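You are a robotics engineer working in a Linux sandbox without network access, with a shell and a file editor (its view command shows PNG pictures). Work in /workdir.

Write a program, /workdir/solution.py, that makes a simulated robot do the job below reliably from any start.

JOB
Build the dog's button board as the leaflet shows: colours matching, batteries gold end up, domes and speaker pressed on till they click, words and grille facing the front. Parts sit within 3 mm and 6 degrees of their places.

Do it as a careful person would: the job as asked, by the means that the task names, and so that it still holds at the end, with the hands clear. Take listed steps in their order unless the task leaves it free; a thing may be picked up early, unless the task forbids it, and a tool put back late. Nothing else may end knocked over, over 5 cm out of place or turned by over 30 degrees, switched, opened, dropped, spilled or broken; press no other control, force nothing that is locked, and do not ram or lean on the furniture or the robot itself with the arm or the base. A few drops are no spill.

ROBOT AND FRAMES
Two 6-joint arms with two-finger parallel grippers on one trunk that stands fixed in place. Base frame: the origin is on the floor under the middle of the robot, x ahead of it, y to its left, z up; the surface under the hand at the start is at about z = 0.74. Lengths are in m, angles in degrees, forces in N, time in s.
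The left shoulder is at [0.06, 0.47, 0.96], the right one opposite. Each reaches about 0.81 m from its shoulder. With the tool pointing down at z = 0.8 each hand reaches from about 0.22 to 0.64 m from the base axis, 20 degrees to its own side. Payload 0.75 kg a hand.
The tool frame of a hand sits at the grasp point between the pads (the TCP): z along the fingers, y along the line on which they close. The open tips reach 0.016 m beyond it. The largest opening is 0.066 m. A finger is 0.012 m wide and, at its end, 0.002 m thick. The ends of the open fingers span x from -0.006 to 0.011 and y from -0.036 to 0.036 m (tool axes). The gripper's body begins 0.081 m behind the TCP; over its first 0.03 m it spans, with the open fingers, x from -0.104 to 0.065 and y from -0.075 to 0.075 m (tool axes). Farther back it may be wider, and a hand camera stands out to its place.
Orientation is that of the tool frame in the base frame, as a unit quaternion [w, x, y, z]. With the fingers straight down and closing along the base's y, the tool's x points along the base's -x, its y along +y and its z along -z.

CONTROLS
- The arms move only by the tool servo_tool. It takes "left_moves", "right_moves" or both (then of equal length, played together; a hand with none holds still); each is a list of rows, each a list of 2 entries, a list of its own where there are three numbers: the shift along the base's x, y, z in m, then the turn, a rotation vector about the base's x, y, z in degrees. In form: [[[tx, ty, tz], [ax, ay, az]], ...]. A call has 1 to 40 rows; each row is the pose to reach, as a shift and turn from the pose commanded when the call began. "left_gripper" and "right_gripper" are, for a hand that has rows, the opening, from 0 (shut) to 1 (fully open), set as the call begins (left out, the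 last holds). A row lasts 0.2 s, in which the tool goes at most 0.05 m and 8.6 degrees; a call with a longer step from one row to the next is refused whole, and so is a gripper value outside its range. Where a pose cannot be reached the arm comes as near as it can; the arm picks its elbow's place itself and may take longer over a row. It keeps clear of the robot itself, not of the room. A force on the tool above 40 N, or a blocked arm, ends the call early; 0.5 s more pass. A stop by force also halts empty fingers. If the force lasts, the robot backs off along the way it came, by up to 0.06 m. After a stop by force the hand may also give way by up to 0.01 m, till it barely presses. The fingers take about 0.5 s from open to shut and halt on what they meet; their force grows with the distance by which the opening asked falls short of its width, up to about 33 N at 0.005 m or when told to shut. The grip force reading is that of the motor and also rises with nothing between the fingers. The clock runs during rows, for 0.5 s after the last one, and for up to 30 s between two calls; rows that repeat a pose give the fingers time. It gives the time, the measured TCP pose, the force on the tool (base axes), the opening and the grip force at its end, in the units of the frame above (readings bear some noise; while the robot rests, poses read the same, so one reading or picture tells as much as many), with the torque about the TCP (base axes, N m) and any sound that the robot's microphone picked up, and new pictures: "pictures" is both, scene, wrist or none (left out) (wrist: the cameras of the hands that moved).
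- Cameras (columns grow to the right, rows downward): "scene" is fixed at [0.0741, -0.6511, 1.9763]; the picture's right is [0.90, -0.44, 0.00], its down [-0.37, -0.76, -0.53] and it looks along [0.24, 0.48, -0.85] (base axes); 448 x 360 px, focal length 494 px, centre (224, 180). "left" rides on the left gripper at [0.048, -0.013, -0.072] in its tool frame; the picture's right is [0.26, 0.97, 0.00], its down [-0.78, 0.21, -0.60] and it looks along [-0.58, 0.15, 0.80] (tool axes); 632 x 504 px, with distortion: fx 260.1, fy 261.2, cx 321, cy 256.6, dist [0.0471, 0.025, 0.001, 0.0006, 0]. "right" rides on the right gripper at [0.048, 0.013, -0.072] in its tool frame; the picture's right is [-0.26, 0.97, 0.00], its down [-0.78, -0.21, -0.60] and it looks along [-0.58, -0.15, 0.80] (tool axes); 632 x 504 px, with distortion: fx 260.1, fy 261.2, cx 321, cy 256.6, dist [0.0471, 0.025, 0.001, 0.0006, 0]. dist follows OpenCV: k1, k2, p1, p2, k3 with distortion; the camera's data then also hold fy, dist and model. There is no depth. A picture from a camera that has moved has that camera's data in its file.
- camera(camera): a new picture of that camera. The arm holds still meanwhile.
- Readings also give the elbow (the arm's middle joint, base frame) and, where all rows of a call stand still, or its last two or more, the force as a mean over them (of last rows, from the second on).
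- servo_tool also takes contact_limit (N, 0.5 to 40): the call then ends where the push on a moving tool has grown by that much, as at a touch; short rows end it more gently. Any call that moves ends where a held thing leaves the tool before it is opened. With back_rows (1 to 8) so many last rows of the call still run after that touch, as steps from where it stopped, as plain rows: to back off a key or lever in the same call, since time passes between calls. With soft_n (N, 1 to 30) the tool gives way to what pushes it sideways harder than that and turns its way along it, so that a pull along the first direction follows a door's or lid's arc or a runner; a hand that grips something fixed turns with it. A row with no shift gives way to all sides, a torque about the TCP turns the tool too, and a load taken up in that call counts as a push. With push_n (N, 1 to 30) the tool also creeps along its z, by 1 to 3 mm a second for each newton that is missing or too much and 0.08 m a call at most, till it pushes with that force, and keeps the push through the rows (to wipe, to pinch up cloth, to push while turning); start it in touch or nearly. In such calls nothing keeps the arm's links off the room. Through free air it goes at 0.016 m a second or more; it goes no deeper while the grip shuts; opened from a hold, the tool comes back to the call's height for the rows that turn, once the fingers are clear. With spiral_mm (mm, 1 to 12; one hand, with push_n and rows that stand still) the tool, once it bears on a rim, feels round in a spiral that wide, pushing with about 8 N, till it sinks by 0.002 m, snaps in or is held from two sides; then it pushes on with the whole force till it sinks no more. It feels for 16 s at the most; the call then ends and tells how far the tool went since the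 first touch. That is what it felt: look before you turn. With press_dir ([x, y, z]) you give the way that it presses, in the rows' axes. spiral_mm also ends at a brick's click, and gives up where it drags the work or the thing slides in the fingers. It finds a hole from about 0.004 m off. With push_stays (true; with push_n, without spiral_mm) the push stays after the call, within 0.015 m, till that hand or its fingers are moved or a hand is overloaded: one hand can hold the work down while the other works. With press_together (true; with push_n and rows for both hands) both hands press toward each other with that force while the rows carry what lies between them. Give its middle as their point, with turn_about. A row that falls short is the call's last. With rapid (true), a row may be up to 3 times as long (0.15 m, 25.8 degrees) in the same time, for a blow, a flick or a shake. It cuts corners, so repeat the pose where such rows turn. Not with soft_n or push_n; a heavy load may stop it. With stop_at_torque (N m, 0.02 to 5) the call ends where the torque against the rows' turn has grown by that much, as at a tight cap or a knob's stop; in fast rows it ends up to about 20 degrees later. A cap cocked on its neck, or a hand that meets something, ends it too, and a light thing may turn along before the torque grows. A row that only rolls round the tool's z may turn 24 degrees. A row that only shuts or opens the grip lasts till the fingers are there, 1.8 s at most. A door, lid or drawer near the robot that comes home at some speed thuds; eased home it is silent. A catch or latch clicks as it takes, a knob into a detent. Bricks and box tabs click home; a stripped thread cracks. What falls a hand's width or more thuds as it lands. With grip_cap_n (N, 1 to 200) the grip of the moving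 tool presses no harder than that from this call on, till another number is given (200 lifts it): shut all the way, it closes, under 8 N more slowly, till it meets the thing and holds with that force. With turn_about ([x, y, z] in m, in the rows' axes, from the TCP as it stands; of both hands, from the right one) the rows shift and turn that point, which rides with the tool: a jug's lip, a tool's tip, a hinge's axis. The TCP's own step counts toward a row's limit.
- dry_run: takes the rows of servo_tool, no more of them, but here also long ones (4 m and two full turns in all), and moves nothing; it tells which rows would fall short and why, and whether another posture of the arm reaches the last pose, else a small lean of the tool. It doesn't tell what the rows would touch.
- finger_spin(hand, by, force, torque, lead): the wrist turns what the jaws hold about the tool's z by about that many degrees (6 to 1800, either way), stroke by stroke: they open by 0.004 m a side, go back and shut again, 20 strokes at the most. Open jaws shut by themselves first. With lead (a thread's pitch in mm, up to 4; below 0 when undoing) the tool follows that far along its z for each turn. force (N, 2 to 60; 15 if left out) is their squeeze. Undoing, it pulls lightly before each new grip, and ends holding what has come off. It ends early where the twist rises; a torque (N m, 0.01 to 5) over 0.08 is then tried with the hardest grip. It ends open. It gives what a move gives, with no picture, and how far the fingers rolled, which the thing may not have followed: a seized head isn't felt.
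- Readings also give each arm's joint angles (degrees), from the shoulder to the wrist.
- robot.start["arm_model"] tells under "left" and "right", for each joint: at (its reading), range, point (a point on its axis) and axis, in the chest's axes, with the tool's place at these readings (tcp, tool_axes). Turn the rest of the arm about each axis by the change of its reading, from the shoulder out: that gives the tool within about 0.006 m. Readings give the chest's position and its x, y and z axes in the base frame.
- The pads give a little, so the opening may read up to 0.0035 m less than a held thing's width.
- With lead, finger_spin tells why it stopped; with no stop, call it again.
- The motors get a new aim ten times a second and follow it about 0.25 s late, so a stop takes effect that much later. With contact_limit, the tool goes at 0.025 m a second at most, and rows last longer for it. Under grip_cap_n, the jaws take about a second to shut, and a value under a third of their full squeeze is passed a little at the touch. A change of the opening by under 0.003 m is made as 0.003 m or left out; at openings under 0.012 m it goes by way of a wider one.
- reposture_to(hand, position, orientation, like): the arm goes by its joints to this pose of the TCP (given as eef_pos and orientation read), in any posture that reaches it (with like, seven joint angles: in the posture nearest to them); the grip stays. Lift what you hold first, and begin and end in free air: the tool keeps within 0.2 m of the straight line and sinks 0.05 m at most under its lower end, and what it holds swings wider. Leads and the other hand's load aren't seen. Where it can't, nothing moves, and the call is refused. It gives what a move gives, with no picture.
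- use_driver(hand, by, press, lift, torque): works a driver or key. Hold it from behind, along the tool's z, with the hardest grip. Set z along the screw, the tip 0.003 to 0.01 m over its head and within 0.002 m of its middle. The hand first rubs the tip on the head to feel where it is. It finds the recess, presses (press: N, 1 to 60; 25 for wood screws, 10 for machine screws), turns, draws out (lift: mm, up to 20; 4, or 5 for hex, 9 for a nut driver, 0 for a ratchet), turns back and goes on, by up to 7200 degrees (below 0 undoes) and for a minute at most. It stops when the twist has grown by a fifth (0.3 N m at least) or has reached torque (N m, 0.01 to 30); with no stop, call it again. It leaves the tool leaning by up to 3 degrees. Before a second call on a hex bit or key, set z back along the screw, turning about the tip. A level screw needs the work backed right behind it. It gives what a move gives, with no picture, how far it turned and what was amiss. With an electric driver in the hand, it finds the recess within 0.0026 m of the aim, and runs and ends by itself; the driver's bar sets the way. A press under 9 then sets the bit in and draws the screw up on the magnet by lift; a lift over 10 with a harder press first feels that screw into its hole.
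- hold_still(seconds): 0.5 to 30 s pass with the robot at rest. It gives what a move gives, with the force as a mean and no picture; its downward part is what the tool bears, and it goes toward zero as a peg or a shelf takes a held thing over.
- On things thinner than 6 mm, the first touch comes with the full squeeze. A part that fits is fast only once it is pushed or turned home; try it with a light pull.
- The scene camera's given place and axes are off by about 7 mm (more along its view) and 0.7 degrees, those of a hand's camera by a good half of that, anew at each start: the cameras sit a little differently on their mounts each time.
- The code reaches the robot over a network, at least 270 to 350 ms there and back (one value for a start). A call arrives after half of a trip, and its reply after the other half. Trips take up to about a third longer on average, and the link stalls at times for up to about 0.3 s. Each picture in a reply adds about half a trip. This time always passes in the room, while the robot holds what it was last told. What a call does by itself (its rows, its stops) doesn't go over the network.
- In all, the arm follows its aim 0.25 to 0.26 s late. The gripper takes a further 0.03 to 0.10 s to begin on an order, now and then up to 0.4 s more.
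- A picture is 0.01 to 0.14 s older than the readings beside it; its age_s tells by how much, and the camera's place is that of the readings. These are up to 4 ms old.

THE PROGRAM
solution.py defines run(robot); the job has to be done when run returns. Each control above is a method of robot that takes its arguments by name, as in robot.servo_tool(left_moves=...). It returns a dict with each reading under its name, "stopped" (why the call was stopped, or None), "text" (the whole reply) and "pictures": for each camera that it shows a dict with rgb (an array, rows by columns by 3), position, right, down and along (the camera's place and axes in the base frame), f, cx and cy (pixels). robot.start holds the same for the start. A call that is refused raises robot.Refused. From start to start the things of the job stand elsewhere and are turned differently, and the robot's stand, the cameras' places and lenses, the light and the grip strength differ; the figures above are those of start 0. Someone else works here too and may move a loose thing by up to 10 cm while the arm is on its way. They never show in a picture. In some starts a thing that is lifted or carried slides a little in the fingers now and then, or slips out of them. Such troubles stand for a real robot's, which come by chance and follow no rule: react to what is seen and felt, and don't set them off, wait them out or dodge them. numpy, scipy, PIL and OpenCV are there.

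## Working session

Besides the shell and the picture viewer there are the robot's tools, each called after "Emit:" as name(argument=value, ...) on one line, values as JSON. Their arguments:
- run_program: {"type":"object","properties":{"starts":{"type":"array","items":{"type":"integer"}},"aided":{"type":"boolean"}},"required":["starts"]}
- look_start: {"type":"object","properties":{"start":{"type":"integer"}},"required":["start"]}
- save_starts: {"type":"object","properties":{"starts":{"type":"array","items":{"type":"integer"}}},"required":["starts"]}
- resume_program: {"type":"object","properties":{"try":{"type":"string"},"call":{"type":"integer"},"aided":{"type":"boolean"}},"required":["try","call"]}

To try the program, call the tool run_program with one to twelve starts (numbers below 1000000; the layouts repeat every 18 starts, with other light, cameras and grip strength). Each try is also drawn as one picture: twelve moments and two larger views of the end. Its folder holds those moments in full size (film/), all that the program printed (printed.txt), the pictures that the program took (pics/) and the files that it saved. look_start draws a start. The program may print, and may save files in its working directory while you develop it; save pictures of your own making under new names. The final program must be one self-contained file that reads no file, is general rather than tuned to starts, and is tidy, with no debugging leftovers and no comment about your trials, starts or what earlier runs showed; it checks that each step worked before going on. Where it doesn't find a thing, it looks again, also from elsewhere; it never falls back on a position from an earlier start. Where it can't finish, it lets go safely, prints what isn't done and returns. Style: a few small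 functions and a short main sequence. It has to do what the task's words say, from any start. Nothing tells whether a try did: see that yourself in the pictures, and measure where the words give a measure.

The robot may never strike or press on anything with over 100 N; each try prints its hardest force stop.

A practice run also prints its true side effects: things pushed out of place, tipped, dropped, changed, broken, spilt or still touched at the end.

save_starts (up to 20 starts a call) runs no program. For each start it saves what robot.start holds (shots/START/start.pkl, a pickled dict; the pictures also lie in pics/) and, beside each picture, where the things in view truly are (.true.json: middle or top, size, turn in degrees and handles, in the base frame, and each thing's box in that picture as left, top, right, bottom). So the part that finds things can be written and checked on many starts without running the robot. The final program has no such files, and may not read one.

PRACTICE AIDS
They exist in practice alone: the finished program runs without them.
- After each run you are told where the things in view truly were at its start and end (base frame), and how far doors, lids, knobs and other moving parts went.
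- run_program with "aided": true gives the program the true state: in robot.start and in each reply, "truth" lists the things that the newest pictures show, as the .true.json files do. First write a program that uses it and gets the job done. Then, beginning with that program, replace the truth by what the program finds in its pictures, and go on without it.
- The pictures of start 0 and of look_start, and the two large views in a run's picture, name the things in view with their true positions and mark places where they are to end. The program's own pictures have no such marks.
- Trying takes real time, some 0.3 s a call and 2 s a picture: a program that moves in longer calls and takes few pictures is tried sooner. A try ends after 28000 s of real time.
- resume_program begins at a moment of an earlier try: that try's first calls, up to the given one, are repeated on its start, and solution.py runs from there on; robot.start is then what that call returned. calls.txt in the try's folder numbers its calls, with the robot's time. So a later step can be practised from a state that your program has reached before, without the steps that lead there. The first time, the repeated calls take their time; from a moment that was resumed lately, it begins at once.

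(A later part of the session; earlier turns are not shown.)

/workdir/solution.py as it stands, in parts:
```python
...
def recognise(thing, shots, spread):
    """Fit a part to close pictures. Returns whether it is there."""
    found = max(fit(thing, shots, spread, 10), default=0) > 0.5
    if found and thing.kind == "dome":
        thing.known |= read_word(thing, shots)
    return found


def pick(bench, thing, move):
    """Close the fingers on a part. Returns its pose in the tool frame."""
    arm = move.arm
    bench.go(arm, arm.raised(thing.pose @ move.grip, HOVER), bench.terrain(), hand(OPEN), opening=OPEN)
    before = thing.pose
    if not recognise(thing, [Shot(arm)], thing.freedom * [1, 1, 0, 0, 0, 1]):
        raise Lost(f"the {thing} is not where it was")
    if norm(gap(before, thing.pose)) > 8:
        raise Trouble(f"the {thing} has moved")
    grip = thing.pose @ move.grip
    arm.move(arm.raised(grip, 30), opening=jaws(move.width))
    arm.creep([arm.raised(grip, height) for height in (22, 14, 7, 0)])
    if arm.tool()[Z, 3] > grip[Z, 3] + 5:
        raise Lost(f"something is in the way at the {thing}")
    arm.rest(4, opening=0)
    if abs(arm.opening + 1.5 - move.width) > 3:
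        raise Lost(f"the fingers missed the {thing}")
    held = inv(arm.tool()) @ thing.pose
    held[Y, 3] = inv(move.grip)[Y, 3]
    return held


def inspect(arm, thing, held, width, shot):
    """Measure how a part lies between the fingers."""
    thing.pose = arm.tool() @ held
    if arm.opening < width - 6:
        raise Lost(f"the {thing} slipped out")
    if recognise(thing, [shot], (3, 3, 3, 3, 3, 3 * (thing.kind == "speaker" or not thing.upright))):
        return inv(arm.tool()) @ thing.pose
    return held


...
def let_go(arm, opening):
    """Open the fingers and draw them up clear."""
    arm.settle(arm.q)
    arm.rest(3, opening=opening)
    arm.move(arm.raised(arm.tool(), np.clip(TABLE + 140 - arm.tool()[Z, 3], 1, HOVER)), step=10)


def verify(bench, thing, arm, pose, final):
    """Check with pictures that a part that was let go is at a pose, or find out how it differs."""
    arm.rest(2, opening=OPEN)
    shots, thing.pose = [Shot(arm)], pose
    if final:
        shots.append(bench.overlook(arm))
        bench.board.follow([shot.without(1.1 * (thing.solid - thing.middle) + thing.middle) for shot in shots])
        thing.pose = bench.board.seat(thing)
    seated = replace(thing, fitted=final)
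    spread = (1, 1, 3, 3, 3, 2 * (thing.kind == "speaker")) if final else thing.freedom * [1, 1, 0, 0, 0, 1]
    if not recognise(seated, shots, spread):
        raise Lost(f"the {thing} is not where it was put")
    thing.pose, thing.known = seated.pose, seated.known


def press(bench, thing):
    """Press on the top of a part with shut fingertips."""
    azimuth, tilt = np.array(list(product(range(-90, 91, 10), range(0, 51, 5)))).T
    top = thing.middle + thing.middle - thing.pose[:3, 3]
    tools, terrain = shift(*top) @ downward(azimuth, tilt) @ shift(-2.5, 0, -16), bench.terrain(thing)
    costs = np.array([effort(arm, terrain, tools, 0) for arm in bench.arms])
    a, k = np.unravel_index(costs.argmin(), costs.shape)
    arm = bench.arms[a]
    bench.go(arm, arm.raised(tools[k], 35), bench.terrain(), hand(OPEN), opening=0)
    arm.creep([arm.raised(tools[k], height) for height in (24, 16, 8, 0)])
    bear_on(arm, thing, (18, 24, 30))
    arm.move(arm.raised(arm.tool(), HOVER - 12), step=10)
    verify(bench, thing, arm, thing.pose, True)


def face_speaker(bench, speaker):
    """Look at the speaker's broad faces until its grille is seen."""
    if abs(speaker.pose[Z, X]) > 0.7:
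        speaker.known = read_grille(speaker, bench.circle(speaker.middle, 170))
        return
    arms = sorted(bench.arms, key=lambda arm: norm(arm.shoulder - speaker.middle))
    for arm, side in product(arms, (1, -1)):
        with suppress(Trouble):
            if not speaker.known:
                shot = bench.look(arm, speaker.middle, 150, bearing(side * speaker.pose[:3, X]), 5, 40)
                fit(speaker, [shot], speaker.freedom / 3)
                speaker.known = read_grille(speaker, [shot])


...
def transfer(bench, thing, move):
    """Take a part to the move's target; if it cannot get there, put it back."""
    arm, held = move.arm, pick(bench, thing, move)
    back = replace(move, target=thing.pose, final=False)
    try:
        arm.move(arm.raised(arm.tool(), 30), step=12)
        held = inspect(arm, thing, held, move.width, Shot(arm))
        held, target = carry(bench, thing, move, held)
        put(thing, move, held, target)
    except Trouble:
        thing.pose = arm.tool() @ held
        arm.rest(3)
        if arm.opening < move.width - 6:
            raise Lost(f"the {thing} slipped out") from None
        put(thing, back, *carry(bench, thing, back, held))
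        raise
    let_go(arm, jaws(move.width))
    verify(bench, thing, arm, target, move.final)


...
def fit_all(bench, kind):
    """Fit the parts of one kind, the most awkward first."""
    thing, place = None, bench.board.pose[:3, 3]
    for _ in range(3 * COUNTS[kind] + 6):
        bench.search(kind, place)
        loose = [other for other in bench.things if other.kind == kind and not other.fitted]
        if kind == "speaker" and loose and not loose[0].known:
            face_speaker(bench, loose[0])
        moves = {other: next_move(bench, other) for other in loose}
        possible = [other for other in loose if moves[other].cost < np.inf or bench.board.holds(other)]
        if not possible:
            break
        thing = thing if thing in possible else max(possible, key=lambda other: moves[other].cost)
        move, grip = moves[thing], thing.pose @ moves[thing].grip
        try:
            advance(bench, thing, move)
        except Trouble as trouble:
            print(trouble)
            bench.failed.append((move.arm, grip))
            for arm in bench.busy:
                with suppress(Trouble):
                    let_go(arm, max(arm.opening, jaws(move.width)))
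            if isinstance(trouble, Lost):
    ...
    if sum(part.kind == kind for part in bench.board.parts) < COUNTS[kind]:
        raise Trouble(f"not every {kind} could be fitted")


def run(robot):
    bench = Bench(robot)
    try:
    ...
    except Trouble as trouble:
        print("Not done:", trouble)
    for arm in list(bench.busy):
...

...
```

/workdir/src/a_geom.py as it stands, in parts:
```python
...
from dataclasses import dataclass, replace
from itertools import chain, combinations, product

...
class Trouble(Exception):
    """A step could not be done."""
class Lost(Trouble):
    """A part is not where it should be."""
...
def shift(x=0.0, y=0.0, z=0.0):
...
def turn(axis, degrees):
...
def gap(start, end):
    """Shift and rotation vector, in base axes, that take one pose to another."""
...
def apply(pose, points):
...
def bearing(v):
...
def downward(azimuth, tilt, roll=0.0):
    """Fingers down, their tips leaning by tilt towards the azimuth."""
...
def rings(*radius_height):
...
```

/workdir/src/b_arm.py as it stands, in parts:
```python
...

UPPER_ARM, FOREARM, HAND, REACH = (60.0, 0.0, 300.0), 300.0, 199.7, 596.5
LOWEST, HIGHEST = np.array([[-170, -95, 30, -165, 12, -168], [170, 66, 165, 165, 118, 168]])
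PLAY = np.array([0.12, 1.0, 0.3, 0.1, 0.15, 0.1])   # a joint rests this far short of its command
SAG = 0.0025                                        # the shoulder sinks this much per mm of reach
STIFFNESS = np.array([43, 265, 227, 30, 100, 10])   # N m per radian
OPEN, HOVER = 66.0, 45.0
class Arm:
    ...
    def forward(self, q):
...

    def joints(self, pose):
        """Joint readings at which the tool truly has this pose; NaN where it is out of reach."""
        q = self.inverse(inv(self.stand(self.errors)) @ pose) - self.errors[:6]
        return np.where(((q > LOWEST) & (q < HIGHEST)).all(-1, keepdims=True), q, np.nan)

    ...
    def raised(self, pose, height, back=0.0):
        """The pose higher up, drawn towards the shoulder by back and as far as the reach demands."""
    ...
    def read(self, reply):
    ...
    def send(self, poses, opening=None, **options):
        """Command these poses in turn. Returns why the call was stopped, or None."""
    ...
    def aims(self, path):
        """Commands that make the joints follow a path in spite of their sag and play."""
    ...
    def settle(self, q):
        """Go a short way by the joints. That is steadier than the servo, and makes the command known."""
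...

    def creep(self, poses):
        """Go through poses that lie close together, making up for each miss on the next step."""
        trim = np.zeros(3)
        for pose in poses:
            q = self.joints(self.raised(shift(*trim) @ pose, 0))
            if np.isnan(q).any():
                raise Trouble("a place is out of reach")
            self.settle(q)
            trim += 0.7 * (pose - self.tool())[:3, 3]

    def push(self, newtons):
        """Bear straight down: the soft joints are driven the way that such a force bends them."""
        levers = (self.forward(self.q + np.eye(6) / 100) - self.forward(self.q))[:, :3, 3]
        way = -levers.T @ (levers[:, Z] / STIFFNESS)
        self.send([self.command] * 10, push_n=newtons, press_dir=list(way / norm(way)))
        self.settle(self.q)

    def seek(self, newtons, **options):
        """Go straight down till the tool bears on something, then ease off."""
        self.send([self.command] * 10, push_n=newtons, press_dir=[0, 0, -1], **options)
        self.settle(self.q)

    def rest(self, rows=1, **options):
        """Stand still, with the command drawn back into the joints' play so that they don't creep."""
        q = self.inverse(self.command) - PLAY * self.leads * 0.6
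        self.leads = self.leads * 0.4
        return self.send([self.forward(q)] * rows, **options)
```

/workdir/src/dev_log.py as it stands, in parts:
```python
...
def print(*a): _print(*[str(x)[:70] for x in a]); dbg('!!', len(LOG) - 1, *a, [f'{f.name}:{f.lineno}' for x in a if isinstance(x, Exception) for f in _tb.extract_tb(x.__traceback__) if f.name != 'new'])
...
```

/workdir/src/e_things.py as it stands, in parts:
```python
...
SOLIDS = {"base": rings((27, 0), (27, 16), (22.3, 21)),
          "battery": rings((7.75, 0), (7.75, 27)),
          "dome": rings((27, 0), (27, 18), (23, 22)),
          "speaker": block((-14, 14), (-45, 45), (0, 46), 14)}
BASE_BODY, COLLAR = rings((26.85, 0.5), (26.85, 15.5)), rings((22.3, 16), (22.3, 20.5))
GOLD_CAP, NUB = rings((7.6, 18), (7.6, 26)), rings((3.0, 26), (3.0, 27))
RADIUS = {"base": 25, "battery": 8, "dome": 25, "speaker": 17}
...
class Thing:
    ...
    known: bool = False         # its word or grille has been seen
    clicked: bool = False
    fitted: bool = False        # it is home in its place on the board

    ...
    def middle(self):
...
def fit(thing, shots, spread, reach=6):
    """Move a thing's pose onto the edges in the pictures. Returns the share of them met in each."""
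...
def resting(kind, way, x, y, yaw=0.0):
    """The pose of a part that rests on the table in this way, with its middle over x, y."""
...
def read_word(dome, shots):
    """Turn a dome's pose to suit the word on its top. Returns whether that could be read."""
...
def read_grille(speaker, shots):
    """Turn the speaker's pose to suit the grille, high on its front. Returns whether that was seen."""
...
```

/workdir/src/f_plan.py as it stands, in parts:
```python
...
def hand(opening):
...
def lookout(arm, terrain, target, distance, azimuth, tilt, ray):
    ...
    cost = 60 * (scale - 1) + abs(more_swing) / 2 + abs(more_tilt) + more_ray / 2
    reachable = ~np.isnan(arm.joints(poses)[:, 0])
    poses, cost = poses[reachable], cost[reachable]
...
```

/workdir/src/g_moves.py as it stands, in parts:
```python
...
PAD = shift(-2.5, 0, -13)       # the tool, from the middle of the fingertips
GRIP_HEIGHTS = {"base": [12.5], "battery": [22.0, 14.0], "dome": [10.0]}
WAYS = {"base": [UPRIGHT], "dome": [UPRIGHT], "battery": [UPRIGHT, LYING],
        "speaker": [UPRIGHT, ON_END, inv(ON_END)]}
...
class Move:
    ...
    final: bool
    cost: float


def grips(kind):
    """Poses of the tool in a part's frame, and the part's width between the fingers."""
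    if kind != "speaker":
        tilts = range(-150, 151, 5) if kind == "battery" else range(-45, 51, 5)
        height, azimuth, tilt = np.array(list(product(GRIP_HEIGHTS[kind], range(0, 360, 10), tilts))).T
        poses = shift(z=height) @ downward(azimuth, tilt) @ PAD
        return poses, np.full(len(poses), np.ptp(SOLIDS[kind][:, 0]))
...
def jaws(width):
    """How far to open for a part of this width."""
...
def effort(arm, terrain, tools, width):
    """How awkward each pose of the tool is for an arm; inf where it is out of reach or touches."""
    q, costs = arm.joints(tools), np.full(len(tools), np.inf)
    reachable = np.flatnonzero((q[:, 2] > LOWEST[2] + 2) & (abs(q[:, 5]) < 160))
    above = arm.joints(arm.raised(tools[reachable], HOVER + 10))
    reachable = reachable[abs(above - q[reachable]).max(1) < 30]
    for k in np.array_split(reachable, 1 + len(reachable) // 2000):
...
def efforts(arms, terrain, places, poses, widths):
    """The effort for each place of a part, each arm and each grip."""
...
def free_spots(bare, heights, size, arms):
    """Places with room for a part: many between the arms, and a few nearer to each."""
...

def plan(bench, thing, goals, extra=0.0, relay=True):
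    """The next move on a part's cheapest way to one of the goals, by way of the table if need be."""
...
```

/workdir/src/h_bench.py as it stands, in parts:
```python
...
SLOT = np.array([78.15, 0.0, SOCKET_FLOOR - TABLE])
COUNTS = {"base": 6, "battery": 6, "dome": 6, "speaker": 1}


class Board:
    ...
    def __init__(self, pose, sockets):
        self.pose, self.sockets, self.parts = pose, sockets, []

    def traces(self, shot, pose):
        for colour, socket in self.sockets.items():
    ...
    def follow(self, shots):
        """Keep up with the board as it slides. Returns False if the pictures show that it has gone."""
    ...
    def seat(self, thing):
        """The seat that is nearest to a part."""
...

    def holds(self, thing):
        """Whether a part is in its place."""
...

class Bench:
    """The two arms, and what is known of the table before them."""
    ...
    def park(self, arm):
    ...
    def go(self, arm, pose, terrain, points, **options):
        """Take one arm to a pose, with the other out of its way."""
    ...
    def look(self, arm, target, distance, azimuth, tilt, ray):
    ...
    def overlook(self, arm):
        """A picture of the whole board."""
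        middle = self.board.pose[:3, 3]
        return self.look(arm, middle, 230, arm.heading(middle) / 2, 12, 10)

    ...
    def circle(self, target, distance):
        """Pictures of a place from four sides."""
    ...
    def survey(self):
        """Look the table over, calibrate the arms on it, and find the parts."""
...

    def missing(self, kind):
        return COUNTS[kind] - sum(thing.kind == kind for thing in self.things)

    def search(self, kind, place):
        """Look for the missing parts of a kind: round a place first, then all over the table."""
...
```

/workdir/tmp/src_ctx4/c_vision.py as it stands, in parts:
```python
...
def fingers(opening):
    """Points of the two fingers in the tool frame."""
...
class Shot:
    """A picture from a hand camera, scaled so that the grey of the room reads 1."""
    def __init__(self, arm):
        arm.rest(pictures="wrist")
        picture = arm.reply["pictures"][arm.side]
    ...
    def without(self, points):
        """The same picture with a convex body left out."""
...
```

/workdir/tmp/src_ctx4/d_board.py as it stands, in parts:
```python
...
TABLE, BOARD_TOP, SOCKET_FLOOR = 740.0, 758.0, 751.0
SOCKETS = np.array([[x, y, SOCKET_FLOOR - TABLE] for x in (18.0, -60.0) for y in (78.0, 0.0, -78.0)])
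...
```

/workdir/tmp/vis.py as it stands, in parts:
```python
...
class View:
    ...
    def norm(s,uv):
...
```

```bash
cd /workdir && grep -h "push\|SPIRAL\|heard\|^##" runs/018_start7/dbg.txt | cut -c1-170 | head -120
```

```text
## 74 blue base left (701,422) az-30 t25 J3 52 -> (535,61) az-40 t25 J3 65 FINAL 2.3 lean 0.0 cpu 58
    push 94 6 went [-0.4 -0.2 -1.1] [0.2 0.2 0.2] z 782.3 Fz 8.7 dt 2.9 
    SPIRAL 96 10 went [ 1.4 -0.1 -3.3] [-0.   0.6  0.1] z 778.9 Fz 0.3 dt 8.0 ): it sank and bears again, or is held from two side
    push 98 8 went [-0.3  0.4 -0.1] [-0.4 -0.2  0.1] z 778.8 Fz 10.9 dt 2.9 
## 106 blue base left (536,61) az-40 t19 J3 56 -> (538,59) az-40 t15 J3 46 FINAL 2.1 lean 0.0 cpu 59
    push 125 6 went [-0.1  0.2 -8. ] [ 0.4 -0.   0. ] z 773.8 Fz 7.9 dt 2.9 
    push 127 8 went [-1.4 -0.3 -0.1] [-0.2 -0.2 -0. ] z 773.7 Fz 11.3 dt 2.9 
## 135 yellow base left (548,429) az0 t5 J3 89 -> (539,136) az-40 t5 J3 53 FINAL 1.7 lean 0.0 cpu 60
    push 154 6 went [ 0.5  0.5 -5.2] [-0.2 -0.2 -0.1] z 775.2 Fz 8.8 dt 2.9 
    push 156 8 went [-0.1  0.   0.1] [-0.2 -0.3  0.1] z 775.3 Fz 11.2 dt 2.8 
## 164 red base left (568,327) az-10 t0 J3 70 -> (541,213) az-30 t0 J3 63 FINAL 1.7 lean 0.0 cpu 61
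    push 183 6 went [ 0.5 -0.1 -5.1] [-0.1 -0.2 -0. ] z 775.7 Fz 8.8 dt 2.9 
    push 185 8 went [-0.1 -0.   0.1] [-0. -0. -0.] z 775.8 Fz 8.0 dt 2.9 
## 193 orange base left (388,478) az0 t0 J3 126 -> (462,135) az-40 t0 J3 72 FINAL 1.7 lean 0.0 cpu 62
    push 212 6 went [ 0.8 -0.  -2.5] [-0.2 -0.2 -0. ] z 776.4 Fz 6.8 dt 2.9 
    push 214 8 went [-0.3  0.1 -0.3] [-0.1 -0.1 -0. ] z 776.1 Fz 11.3 dt 2.9 
## 222 green base left (359,377) az-20 t0 J3 129 -> (462,213) az-40 t0 J3 88 FINAL 1.7 lean 0.0 cpu 63
    push 241 6 went [ 0.4  0.7 -3.8] [-0.  -0.1  0.1] z 775.9 Fz 7.7 dt 2.9 
    push 243 8 went [ 0.1  0.1 -0.1] [0. 0. 0.] z 775.8 Fz 12.0 dt 2.9 
## 251 purple base left (458,321) az-20 t0 J3 102 -> (461,57) az-40 t0 J3 48 FINAL 1.7 lean 0.0 cpu 64
## 272 purple base left (458,329) az0 t0 J3 103 -> (461,57) az-41 t0 J3 48 FINAL 1.7 lean 0.0 cpu 65
    push 291 6 went [ 0.4  0.5 -6.2] [-0.2 -0.3  0.1] z 775.1 Fz 7.8 dt 2.8 
    push 293 8 went [-0.6 -0.2 -0.3] [-0.5 -0.4 -0. ] z 774.8 Fz 11.4 dt 2.9 
## 301 gold battery left (396,149) az178 t-10 J3 92 -> (532,409) az10 t-10 J3 80 stage 9.6 lean 90.0 cpu 76
## 324 gold battery left (515,405) az-170 t-40 J3 122 -> (451,56) az20 t50 J3 71 FINAL 3.9 lean 0.0 cpu 79
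    push 343 6 went [ 1.5 -0.  -0.1] [-0.3 -0.3  0.1] z 802.3 Fz 8.7 dt 2.8 
    SPIRAL 345 10 went [ 1.   8.5 -9.2] [-0.4 -0.9 -0.6] z 793.1 Fz 1.8 dt 18.1 ): it sank and bears again, or is held from two side
    push 347 12 went [-0.3 -0.8 -1.1] [-0.8 -2.  -0.8] z 792.0 Fz 14.2 dt 2.9 
## 366 gold battery left (469,61) az-29 t-1 J3 50 -> (461,214) az-30 t10 J3 98 FINAL 1.8 lean 0.0 cpu 87
    push 385 6 went [-1.3 -0.5 -6.8] [0.3 0.3 0. ] z 798.1 Fz 2.6 dt 2.9 
    push 387 12 went [-1.4  0.2 -8.7] [-1.4 -2.2 -0. ] z 789.5 Fz 11.7 dt 2.9 
## 395 gold battery left (322,86) az-50 t0 J3 92 -> (461,135) az-40 t0 J3 72 FINAL 1.7 lean 0.0 cpu 90
    push 414 6 went [  3.4   0.3 -13.5] [-0.4 -0.6 -0. ] z 789.1 Fz 12.0 dt 3.0 
    push 416 12 went [-0.1  0.2 -0.2] [-0.7 -0.6 -0.2] z 788.9 Fz 16.5 dt 2.9 
## 424 gold battery left (375,319) az-20 t0 J3 121 -> (540,213) az-30 t0 J3 63 FINAL 1.7 lean 0.0 cpu 92
    push 443 6 went [  0.5   0.  -13.6] [-0.1 -0.3 -0. ] z 788.1 Fz 12.1 dt 2.9 
    push 445 12 went [-0.4 -0.1 -0.1] [-0.5 -0.9  0.1] z 788.1 Fz 14.3 dt 2.9 
## 453 gold battery left (392,80) az-50 t0 J3 76 -> (461,57) az-40 t0 J3 48 FINAL 1.7 lean 0.0 cpu 94
    push 472 6 went [ 1.5  0.4 -1.9] [-0.5 -0.4 -0. ] z 805.3 Fz 6.7 dt 2.8 
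    SPIRAL 474 10 went [-10.5  -2.5  -8.7] [ 0.  -0.2 -0.2] z 796.6 Fz 4.6 dt 11.1 ): it sank and bears again, or is held from two side
    push 476 12 went [-1.1  0.5 -0.7] [-1.5 -1.5 -0.3] z 795.9 Fz 13.5 dt 2.9 
## 495 gold battery left (448,66) az-48 t24 J3 87 -> (463,56) az-40 t0 J3 47 FINAL 2.1 lean 0.0 cpu 99
    push 514 6 went [  3.5   0.  -11.5] [-0.7 -0.7  0.1] z 789.5 Fz 10.4 dt 2.9 
    push 516 12 went [-0.   0.   0.4] [-0.4 -0.4  0.1] z 789.9 Fz 15.3 dt 2.9 
## 535 gold battery left (430,85) az-50 t4 J3 73 -> (540,135) az-30 t5 J3 52 FINAL 1.7 lean 0.0 cpu 105
    push 554 6 went [ 4.4  0.1 -2.2] [-1.  -1.6 -0.4] z 808.8 Fz 7.7 dt 2.9 
    SPIRAL 556 10 went [ 8.1  5.5 -3.7] [-1.2 -2.   0.2] z 805.1 Fz 9.6 dt 18.3 
    push 558 12 went [-3.9 -0.1  0.3] [-2.  -2.5 -0.3] z 805.4 Fz 12.7 dt 2.9 
## 577 gold battery left (553,136) az-30 t10 J3 56 -> (538,136) az-30 t15 J3 69 FINAL 1.8 lean 0.0 cpu 112
    push 596 6 went [ -1.5  -0.3 -11.8] [0.2 0.3 0.1] z 792.7 Fz 2.3 dt 2.9 
    push 598 12 went [-0.7  0.6 -3.5] [-1.1 -1.7  0.1] z 789.2 Fz 14.3 dt 2.8 
## 606 gold battery left (348,182) az-40 t5 J3 112 -> (461,58) az-40 t5 J3 57 FINAL 1.7 lean 0.0 cpu 113
    push 625 6 went [ 0.1 -0.5 -1.1] [-0.1 -0.1 -0.4] z 802.1 Fz 9.6 dt 2.9 
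    SPIRAL 627 10 went [  0.3  -0.3 -14.8] [-0.3 -0.2 -0. ] z 787.3 Fz 2.9 dt 3.1 ): it sank and bears again, or is held from two side
    push 629 12 went [-0.6  0.   0.1] [-0.8 -0.8 -0.1] z 787.4 Fz 14.5 dt 2.9 
## 637 gold battery left (304,12) az-60 t15 J3 91 -> (537,59) az-40 t15 J3 46 FINAL 2.0 lean 0.0 cpu 114
    push 656 6 went [ 2.3 -0.4  0.2] [-0.3 -0.5 -0. ] z 804.6 Fz 8.5 dt 2.9 
    SPIRAL 658 10 went [  0.5  -0.2 -10.5] [-1.  -0.9 -0.1] z 794.1 Fz 4.1 dt 4.4 ): it sank and bears again, or is held from two side
    push 660 12 went [-2.1 -0.  -5. ] [-1.1 -1.3 -0.1] z 789.1 Fz 14.1 dt 3.0 
## 668 yellow dome right (612,-148) az37 t20 J3 51 -> (339,-150) az60 t20 J3 120 stage 8.7 lean 0.0 cpu 116
## 692 yellow dome left (339,-142) az-60 t30 J3 50 -> (535,139) az-40 t30 J3 87 FINAL 3.1 lean 0.0 cpu 118
    push 712 6 went [ 2.   0.2 -1. ] [-0.6 -0.5  0.1] z 790.2 Fz 8.1 dt 2.9 
      heard 714 snap
    push 714 15 went [-1.6  0.1 -1.9] [-2.  -2.2  0.8] z 788.3 Fz 14.4 dt 2.9 
## 722 green dome right (513,-136) az37 t0 J3 56 -> (362,-137) az-30 t0 J3 96 stage 8.2 lean 0.0 cpu 120
## 746 green dome left (357,-133) az-50 t30 J3 48 -> (457,215) az-20 t30 J3 115 FINAL 3.3 lean 0.0 cpu 122
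## 776 green dome left (356,-134) az-50 t30 J3 48 -> (456,216) az-20 t30 J3 116 FINAL 6.3 lean 0.0 cpu 124
    push 795 6 went [ 1.5  0.1 -1.4] [-0.3 -0.3 -0.1] z 790.3 Fz 8.1 dt 2.9 
      heard 797 snap
    push 797 15 went [-1.1 -0.1 -1.2] [-1.7 -2.2 -0.4] z 789.1 Fz 18.4 dt 2.9 
## 805 red dome left (420,-130) az-73 t40 J3 47 -> (540,220) az-100 t40 J3 74 FINAL 4.7 lean 0.0 cpu 125
    push 824 6 went [ 1.6  0.2 -2.5] [-0.2 -0.4 -0.1] z 788.7 Fz 8.9 dt 2.9 
      heard 826 snap
    push 826 15 went [-1.  -0.  -1.1] [-1.5 -0.4  1.1] z 787.5 Fz 17.8 dt 2.9 
## 834 orange dome left (509,-36) az-58 t30 J3 47 -> (458,139) az-40 t30 J3 104 FINAL 3.4 lean 0.0 cpu 126
    push 853 6 went [ 1.6  0.4 -2.8] [-0.3 -0.3  0.1] z 790.7 Fz 8.2 dt 2.9 
      heard 855 snap
    push 855 15 went [-0.6 -0.1 -1.3] [-1.7 -2.   0.2] z 789.4 Fz 17.6 dt 2.9 
## 863 purple dome right (593,-53) az35 t30 J3 48 -> (458,54) az60 t30 J3 57 FINAL 2.6 lean 0.0 cpu 127
    push 883 6 went [ 2.3  0.3 -2.8] [ 0.3 -0.4  0. ] z 791.2 Fz 7.2 dt 2.9 
    push 885 15 went [-0.2  0.6 -0.8] [ 2.7 -1.7  0.1] z 790.4 Fz 14.7 dt 2.9 
      heard 887 snap
    push 887 21 went [-0.4 -0.1 -1.7] [ 3.8 -2.1 -0.6] z 788.8 Fz 19.1 dt 2.9 
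## 895 blue dome left (413,-54) az-39 t15 J3 44 -> (537,57) az-40 t15 J3 46 FINAL 2.7 lean 0.0 cpu 128
    push 915 6 went [ 1.5  0.1 -1.9] [-0.3 -0.2 -0.1] z 793.5 Fz 8.7 dt 2.9 
      heard 917 snap
    push 917 15 went [-0.9 -0.1 -0.7] [-1.3 -1.5 -0. ] z 792.8 Fz 15.8 dt 2.9 
## 930 white speaker left (350,-27) az-107 t30 J3 76 -> (600,171) az-90 t30 J3 48 FINAL 3.6 lean 0.0 cpu 129
    push 950 6 went [ 1.5  0.  -0. ] [-0.  -0.2 -0. ] z 795.7 Fz 6.9 dt 2.9 
    SPIRAL 952 10 went [-2.3 -5.7 -6.3] [-1.  -1.1  1. ] z 789.4 Fz 5.5 dt 18.6 ): it sank and bears again, or is held from two side
    push 954 15 went [-1.1  0.5 -0.1] [-1.4 -1.1  0.3] z 789.3 Fz 17.1 dt 2.9 
    push 956 21 went [-1.3  0.4 -0.4] [-2.3 -2.2  0.3] z 788.9 Fz 20.7 dt 2.9 
    push 958 27 went [-1.4 -0.2 -0.5] [-3.1 -3.1  0.7] z 788.4 Fz 25.5 dt 2.9 
    push 972 18 went [ 0.3  0.3 -0.2] [-1.8 -2.8 -0.1] z 814.6 Fz 17.7 dt 2.9 
      heard 974 snap
    push 974 24 went [-0.9 -0.  -1. ] [-2.2 -3.9 -0.2] z 813.6 Fz 24.0 dt 2.9 
```

```bash
cd /workdir && cp -r src tmp/src_ctx5 && python3 - <<'EOF'
import re
def sub(f, a, b, n=1):
    s=open(f).read(); assert s.count(a)>=1, (f,a); open(f,'w').write(s.replace(a,b) if n==0 else s.replace(a,b,n))
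sub('src/a_geom.py','from itertools import chain, combinations, product','from itertools import chain, combinations, product, repeat')
f='src/b_arm.py'
sub(f,'''300.0, 199.7, 596.5
LOWEST, HIGHEST = np.array([[-170, -95, 30, -165, 12, -168], [170, 66, 165, 165, 118, 168]])
''','''300.0, 199.7, 598.5
LOWEST, HIGHEST = np.array([[-173, -102, 22, -173, 4, -173], [173, 69, 173, 173, 124, 173]])
SPARE = np.array([3, 3, 10, 8, 8, 13])              # what a planned pose leaves of a joint's range
''')
sub(f,'''    def joints(self, pose):''','''    def joints(self, pose, spare=0):''')
sub(f,'''((q > LOWEST) & (q < HIGHEST))''','''((q > LOWEST + spare) & (q < HIGHEST - spare))''')
s=open(f).read()
a=s.index('    def creep(');b=s.index('    def rest(')
s=s[:a]+'''    def creep(self, poses):
        """Step down through poses, making up for each miss on the next step. Returns False if blocked."""
        trim = np.zeros(3)
        for pose, gain in zip(poses, chain([0, 0.8], repeat(0.5))):
            q = self.joints(shift(*trim) @ pose)
            if np.isnan(q).any():
                raise Trouble("a place is out of reach")
            self.settle(q)
            miss = (pose - self.tool())[:3, 3]
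            if miss[Z] < -5:
                return False
            trim += gain * miss
        return True

    def push(self, forces):
        """Bear straight down with each force in turn until there is a click, then ease off."""
        start, clicks = self.q, self.clicks
        levers = (self.forward(start + np.eye(6) / 100) - self.forward(start))[:, Z, 3] * 100
        bend = -np.degrees(np.degrees(levers / 1000) / STIFFNESS)       # of the joints, per newton
        for newtons in forces:
            if self.send([*self.aims([start + newtons * bend])] * 3) or self.clicks > clicks:
                break
        self.settle(self.q)

    def feel(self, **options):
        """Go straight down till the tool bears on something, then ease off."""
        self.send([self.command] * 10, push_n=10, press_dir=[0, 0, -1], **options)
        self.settle(self.q)

'''+s[b:]
open(f,'w').write(s)
sub('src/c_vision.py','arm.rest(pictures="wrist")','arm.rest(4, pictures="wrist")')
sub('src/e_things.py','rings((3.0, 26), (3.0, 27))','rings((3.0, 27))')
sub('src/e_things.py','''    clicked: bool = False
''','')
sub('src/f_plan.py','~np.isnan(arm.joints(poses)[:, 0])','~np.isnan(arm.joints(poses, SPARE)[:, 0])')

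f='src/g_moves.py'
sub(f,'''"battery": [22.0, 14.0], "dome": [10.0]}''','''"battery": [17.0], "dome": [10.0]}''')
sub(f,'''GRIP_HEIGHTS = {"base": [12.5], "battery": [17.0], "dome": [10.0]}''','''GRIP_HEIGHTS = {"base": 12.5, "battery": 17.0, "dome": 10.0}
ENTRY = {"base": 7.0, "battery": 17.0, "dome": 5.0, "speaker": 7.0}     # how far a part goes in
LEANS = np.array([0, 10, 13, 16])       # where the slot is far off, the speaker goes in leaning''')
sub(f,'''        height, azimuth, tilt = np.array(list(product(GRIP_HEIGHTS[kind], range(0, 360, 10), tilts))).T
        poses = shift(z=height) @''','''        azimuth, tilt = np.array(list(product(range(0, 360, 10), tilts))).T
        poses = shift(z=GRIP_HEIGHTS[kind]) @''')
sub(f,'''    cost: float

''','''    cost: float

    @property
    def tool(self):
        return self.target @ self.grip

''')
sub(f,'''    q, costs = arm.joints(tools), np.full(len(tools), np.inf)
    reachable = np.flatnonzero((q[:, 2] > LOWEST[2] + 2) & (abs(q[:, 5]) < 160))
    above = arm.joints(arm.raised(tools[reachable], HOVER + 10))
''','''    q, costs = arm.joints(tools, SPARE), np.full(len(tools), np.inf)
    reachable = np.flatnonzero(~np.isnan(q[:, 0]))
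    above = arm.joints(arm.raised(tools[reachable], HOVER + 10), SPARE / 2)
''')
s=open(f).read()
a=s.index('def plan(')
s=s[:a]+'''def rests(bench, thing, terrain):
    """Poses in which a part could be set down on the table to be gripped anew."""
    size, step = (48, 20) if thing.kind == "speaker" else (RADIUS[thing.kind] + 2, 10)
    ways = WAYS[thing.kind][:1 if thing.upright else None]
    spots = free_spots(bench.bare, terrain.heights, size, bench.arms)
    return np.array([resting(thing.kind, way, *spot, yaw)
                     for way, spot, yaw in product(ways, spots, range(0, 360, step))])


def first_grips(bench, thing, terrain, holding):
    """A part's grips, their widths, and the effort for each arm to take it by them now."""
    poses, widths = grips(thing.kind)
    if holding:
        costs = np.full((len(bench.arms), len(poses) + 1), np.inf)
        costs[bench.arms.index(holding.arm), -1] = 0
        return np.r_[poses, [holding.grip]], np.r_[widths, holding.width], costs
    costs = efforts(bench.arms, terrain, thing.pose[None], poses, widths)[0]
    for arm, tool in bench.failed:
        costs[bench.arms.index(arm)] += 3 * (norm((thing.pose @ poses - tool) * [50, 50, 50, 1], axis=(1, 2)) < 25)
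    return poses, widths, costs


def plan(bench, thing, holding=None):
    """The next move on a part's cheapest way to a seat, by way of the table if need be."""
    terrain, seats, leans = bench.terrain(thing), bench.board.seats(thing), np.zeros(1)
    if thing.kind == "speaker":
        seats, leans = seats @ shift(-14 + 3 * (LEANS > 0)) @ turn(Y, -LEANS) @ shift(14), LEANS
    poses, widths, taking = first_grips(bench, thing, terrain, holding)
    direct = efforts(bench.arms, terrain, shift(z=ENTRY[thing.kind] / 2) @ seats, poses, widths)
    direct += leans[:, None, None] / 3
    places, total = seats, taking + direct + (np.inf if thing.kind == "speaker" and not thing.known else 0)
    if total.min() > 8:
        stops = rests(bench, thing, terrain)
        staging, onward = efforts(bench.arms, terrain, stops, poses, widths), direct.min(0)
        for _ in range(3):
            via = staging + 3 + (staging + onward).min((1, 2), keepdims=True)
            onward = np.minimum(onward, via.min(0))
        places, total = np.concatenate([seats, stops]), np.concatenate([total, taking + via])
    p, a, g = np.unravel_index(total.argmin(), total.shape)
    return Move(bench.arms[a], poses[g], widths[g], places[p], p < len(seats), total[p, a, g])


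'''
open(f,'w').write(s)

f='src/h_bench.py'
sub(f,'''COUNTS = {"base": 6, "battery": 6, "dome": 6, "speaker": 1}
''','''SUNK = {"base": 3.5, "battery": 8.5, "dome": 4.5, "speaker": 5.5}       # lower than this, it is in
COUNTS = {"base": 6, "battery": 6, "dome": 6, "speaker": 1}
''')
sub(f,'''        self.pose, self.sockets, self.parts = pose, sockets, []
''','''        self.pose, self.sockets, self.parts = pose, sockets, []
        self.clicked = set()        # the names of the parts that were heard to click home
''')
s=open(f).read()
a=s.index('    def holds(');b=s.index('class Bench')
s=s[:a]+'''    def fault(self, thing):
        """What keeps a part from being home: it is "out", "high" or "askew"; or None."""
        miss = gap(self.seat(thing), thing.pose)
        tilt = norm((thing.pose - self.pose)[:3, Z]) * 180 / np.pi
        if (norm(miss[:2]) > 3.5 or miss[Z] > SUNK[thing.kind] or tilt > (8 if thing.kind == "battery" else 4)
                or thing.kind == "speaker" and abs(miss[5]) > 5):
            return "out"
        if thing.kind in ("base", "battery"):
            return "high" if miss[Z] > 3.5 else None
        if str(thing) not in self.clicked:
            return "high"
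        return "askew" if thing.kind == "dome" and (abs(miss[5]) > 3 or not thing.known) else None


'''+s[b:]
s=s.replace('''        middle = self.board.pose[:3, 3]
        return self.look(arm, middle, 230, arm.heading(middle) / 2, 12, 10)''','''        middle = apply(self.board.pose, SOCKETS).mean(0)
        return self.look(arm, middle, 270, arm.heading(middle) / 2, 12, 10)''')
s=s.replace('''    def missing(self, kind):
''','''    def loose(self, kind):
        return [thing for thing in self.things if thing.kind == kind and not thing.fitted]

    def missing(self, kind):
''')
open(f,'w').write(s)
EOF
cat > src/i_job.py <<'EOF'
# ---------------------------------------------------------------- handling a part

PUSHES = {"base": [9], "battery": [9], "dome": [9, 14, 19, 23, 27], "speaker": [9, 14, 19, 23, 27]}
PRESSES = {"battery": [6, 12], "dome": [8, 14, 20, 25, 30, 34], "speaker": [8, 14, 20, 25, 30, 34]}


def recognise(thing, shots, spread):
    """Fit a part to close pictures. Returns whether it is there."""
    found = max(fit(thing, shots, spread, 10), default=0) > 0.5
    if found and thing.kind == "dome":
        thing.known |= read_word(thing, shots)
    return found


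def check_hold(thing, move):
    """Follow a held part with the hand; the fingers close further once it is gone."""
    thing.pose = move.arm.tool() @ inv(move.grip)
    if move.arm.opening < move.width - 6:
        raise Lost(f"the {thing} slipped out")


def pick(bench, thing, move):
    """Close the fingers on a part, and note the grip that they got."""
    arm = move.arm
    bench.go(arm, arm.raised(thing.pose @ move.grip, HOVER), bench.terrain(), hand(OPEN), opening=OPEN)
    before = thing.pose
    if not recognise(thing, [Shot(arm)], thing.freedom * [1, 1, 0, 0, 0, 1]):
        raise Lost(f"the {thing} is not where it was")
    if norm(gap(before, thing.pose)) > 8:
        raise Trouble(f"the {thing} has moved")
    tool = thing.pose @ move.grip
    arm.move(arm.raised(tool, 30), opening=jaws(move.width))
    if not arm.creep([arm.raised(tool, height) for height in (24, 18, 12, 6, 0)]):
        raise Lost(f"something is in the way at the {thing}")
    arm.rest(4, opening=0)
    if abs(arm.opening + 1.5 - move.width) > 3:
        raise Lost(f"the fingers missed the {thing}")
    held = inv(arm.tool()) @ thing.pose
    held[Y, 3] = inv(move.grip)[Y, 3]
    move.grip = inv(held)


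def inspect(thing, move, shot):
    """Measure the grip on a held part, which may have slid or swung between the fingers."""
    check_hold(thing, move)
    tool, best = move.arm.tool(), (0.45, thing.pose)
    spread = np.array([2, 2, 0.7, 1, 1, thing.kind == "speaker" or not thing.upright])
    for swing, size in ((0, 1), (0, 3), (12, 3), (-12, 3), (24, 3), (-24, 3)):
        if best[0] < 0.7:
            thing.pose = tool @ inv(PAD) @ turn(Y, swing) @ PAD @ inv(move.grip)
            merit = fit(thing, [shot], size * spread, 4 + 2 * size).sum() - 0.1 * (size > 1)
            best = max(best, (merit, thing.pose), key=lambda entry: entry[0])
    thing.pose = best[1]
    if thing.kind == "dome":
        thing.known |= read_word(thing, [shot])
    move.grip = inv(thing.pose) @ tool


def rim(thing, move):
    """The tool's pose at which a held part begins to enter its place."""
    return shift(z=ENTRY[thing.kind] * move.final) @ move.tool


def carry(bench, thing, move):
    """Bring a held part over its target and look at both. Returns whether they are as expected."""
    arm, board, aim = move.arm, bench.board, move.tool
    heading = arm.heading(aim[:3, 3])
    # From a little beyond and short of the place, no joint has to turn back through its play.
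    short = 6 * np.sign(arm.heading(arm.tool()[:3, 3]) - heading) * turn(Z, heading)[:3, Y]
    load = np.vstack([hand(move.width), apply(inv(move.grip), SOLIDS[thing.kind][::3])])
    bench.go(arm, arm.raised(shift(*short) @ rim(thing, move), 34, -8), bench.terrain(thing), load)
    shot, before = Shot(arm), board.pose
    inspect(thing, move, shot)
    if move.final:
        board.follow([shot.without(thing.solid)])
        move.target = board.pose @ inv(before) @ move.target
    return norm(gap(aim, move.tool)) < 6


def put(bench, thing, move, grope=False):
    """Lower a held part onto its target and push it home. Returns False if it stays on the rim."""
    arm, top, clicks = move.arm, rim(thing, move), move.arm.clicks
    slope = gap(top, arm.tool())[:3]
    depths = np.arange(6, ENTRY[thing.kind] * move.final + 3, 4)
    arm.creep([shift(*slope * height / slope[Z]) @ top for height in range(26, -3, -4)] + [*shift(z=-depths) @ top])
    check_hold(thing, move)
    if not move.final:
        return True

    def sunk():
        return arm.clicks > clicks or (arm.tool() - move.tool)[Z, 3] < SUNK[thing.kind]

    if not sunk():
        arm.feel(spiral_mm=5) if grope else arm.push([6])
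    if sunk() and move.target[Z, Z] < 0.999:        # drawn against the slot's front edge, it rights itself
        arm.creep([shift(*-step * move.target[:2, X], -1) @ arm.tool() for step in (3, 5)])
    elif sunk() and arm.clicks == clicks:
        arm.push(PUSHES[thing.kind])
    if arm.clicks > clicks:
        bench.board.clicked.add(str(thing))
    return sunk()


def let_go(arm, opening):
    """Open the fingers and draw them up clear."""
    arm.settle(arm.q)
    arm.rest(3, opening=opening)
    arm.move(arm.raised(arm.tool(), np.clip(TABLE + 140 - arm.tool()[Z, 3], 1, HOVER)), step=10)


def measure(board, thing, shots):
    """Find from pictures how a part sits in its seat."""
    seated = replace(thing, pose=board.seat(thing), fitted=True)
    if not recognise(seated, shots, (1, 1, 3, 3, 3, 2 * (thing.kind == "speaker"))):
        raise Lost(f"the {thing} is not in its seat")
    thing.pose, thing.known = seated.pose, seated.known


def verify(bench, thing, arm, final=True):
    """Check with pictures where a part is that was just let go."""
    arm.rest(2, opening=OPEN)
    shots = [Shot(arm)]
    if final:
        shots.append(bench.overlook(arm))
        bench.board.follow([shot.without(1.1 * (thing.solid - thing.middle) + thing.middle) for shot in shots])
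        measure(bench.board, thing, shots)
    elif not recognise(thing, shots, thing.freedom * [1, 1, 0, 0, 0, 1]):
        raise Lost(f"the {thing} is not where it was put")


def deliver(bench, thing, move, planned):
    """Get a held part to its target, or to another if need be. Returns the move that was made."""
    for attempt in range(5):
        if norm(gap(planned, move.tool)) > 8:
            move = plan(bench, thing, holding=move)
            planned = move.tool
        if move.cost < np.inf and carry(bench, thing, move) and put(bench, thing, move, grope=attempt > 1):
            return move
    raise Trouble(f"the {thing} would not go in")


def transfer(bench, thing, move):
    """Take a part to the move's target; if it cannot get there, put it back."""
    arm, planned = move.arm, move.tool
    pick(bench, thing, move)
    origin = thing.pose
    try:
        arm.move(arm.raised(arm.tool(), 30), step=12)
        inspect(thing, move, Shot(arm))
        move = deliver(bench, thing, move, planned)
    except Trouble:
        arm.rest(3)
        check_hold(thing, move)
        back = replace(move, target=origin, final=False)
        carry(bench, thing, back)
        put(bench, thing, back)
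        raise
    let_go(arm, jaws(move.width))
    thing.pose = move.target
    verify(bench, thing, arm, move.final)


def press(bench, thing):
    """Press on the top of a part with shut fingertips."""
    azimuth, tilt = np.array(list(product(range(-90, 91, 10), range(0, 51, 5)))).T
    top = thing.middle + thing.middle - thing.pose[:3, 3]
    tools, terrain = shift(*top) @ downward(azimuth, tilt) @ shift(-2.5, 0, -16), bench.terrain(thing)
    costs = np.array([effort(arm, terrain, tools, 0) for arm in bench.arms])
    a, k = np.unravel_index(costs.argmin(), costs.shape)
    arm, clicks = bench.arms[a], bench.arms[a].clicks
    bench.go(arm, arm.raised(tools[k], 35), bench.terrain(), hand(OPEN), opening=0)
    arm.creep([arm.raised(tools[k], height) for height in (24, 17, 10, 4, -2)])
    arm.push(PRESSES[thing.kind])
    if arm.clicks > clicks:
        bench.board.clicked.add(str(thing))
    arm.move(arm.raised(arm.tool(), HOVER - 12), step=10)
    verify(bench, thing, arm)


def twist(bench, thing, move):
    """Turn a dome on its seat until its word is square to the front."""
    pick(bench, thing, move)
    angle = gap(thing.pose, bench.board.seat(thing))[5]
    angles = np.linspace(0, angle, 4 + int(abs(angle) / 5))[1:]
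    move.arm.creep(thing.pose @ turn(Z, angles) @ inv(thing.pose) @ move.arm.tool())
    let_go(move.arm, jaws(move.width))
    verify(bench, thing, move.arm)


def face_speaker(bench, speaker):
    """Look at the speaker's broad faces until its grille is seen."""
    if abs(speaker.pose[Z, X]) > 0.7:
        speaker.known = read_grille(speaker, bench.circle(speaker.middle, 170))
        return
    arms = sorted(bench.arms, key=lambda arm: norm(arm.shoulder - speaker.middle))
    for arm, side in product(arms, (1, -1)):
        with suppress(Trouble):
            if not speaker.known:
                shot = bench.look(arm, speaker.middle, 150, bearing(side * speaker.pose[:3, X]), 5, 40)
                fit(speaker, [shot], speaker.freedom / 3)
                speaker.known = read_grille(speaker, [shot])


# ---------------------------------------------------------------- the job

def advance(bench, thing, move):
    """Take a part one step nearer to being home."""
    board = bench.board
    fault = board.fault(thing)
    if fault == "out":
        transfer(bench, thing, move)
    elif fault == "high":
        press(bench, thing)
    elif fault == "askew":
        twist(bench, thing, move)
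    if not board.fault(thing):
        thing.fitted, thing.pose = True, board.seat(thing)
        board.parts.append(thing)


def recover(bench, thing, move, trouble):
    """After a step that failed, free the hands and forget a part that is gone."""
    print(trouble)
    for arm in bench.busy:
        with suppress(Trouble):
            let_go(arm, max(arm.opening, jaws(move.width)))
    if isinstance(trouble, Lost):
        bench.things.remove(thing)


def review(bench, kind):
    """Look at the fitted parts of a kind from both sides, and count those as loose that are not right."""
    board, shots = bench.board, [bench.overlook(arm) for arm in bench.arms]
    board.follow(shots)
    for thing in [part for part in board.parts if part.kind == kind]:
        try:
            measure(board, thing, shots)
            thing.fitted = not board.fault(thing)
        except Lost:
            thing.fitted = False
            bench.things.remove(thing)
        if thing.fitted:
            thing.pose = board.seat(thing)
        else:
            board.parts.remove(thing)


def fit_all(bench, kind):
    """Fit the parts of one kind, the most awkward first."""
    thing, place = None, bench.board.pose[:3, 3]
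    for _ in range(4 * COUNTS[kind] + 8):
        if not bench.loose(kind) and not bench.missing(kind):
            review(bench, kind)
        if not bench.loose(kind) and not bench.missing(kind):
            return
        bench.search(kind, place)
        for other in bench.loose(kind):
            if kind == "speaker" and not other.known:
                face_speaker(bench, other)
        moves = {other: plan(bench, other) for other in bench.loose(kind)}
        possible = [other for other, move in moves.items()
                    if move.cost < np.inf or bench.board.fault(other) in ("high", None)]
        if not possible:
            break
        thing = thing if thing in possible else max(possible, key=lambda other: moves[other].cost)
        move, tool = moves[thing], thing.pose @ moves[thing].grip
        try:
            advance(bench, thing, move)
        except Trouble as trouble:
            recover(bench, thing, move, trouble)
            bench.failed.append((move.arm, tool))
            place = np.r_[thing.middle[:2], TABLE]
    raise Trouble(f"not every {kind} could be fitted")


def run(robot):
    bench = Bench(robot)
    try:
        bench.survey()
        for kind in ("base", "battery", "dome", "speaker", "dome"):
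            fit_all(bench, kind)
    except Trouble as trouble:
        print("Not done:", trouble)
    for arm in list(bench.busy):
        with suppress(Trouble):
            bench.park(arm)
EOF
```

```text
(no output)
```

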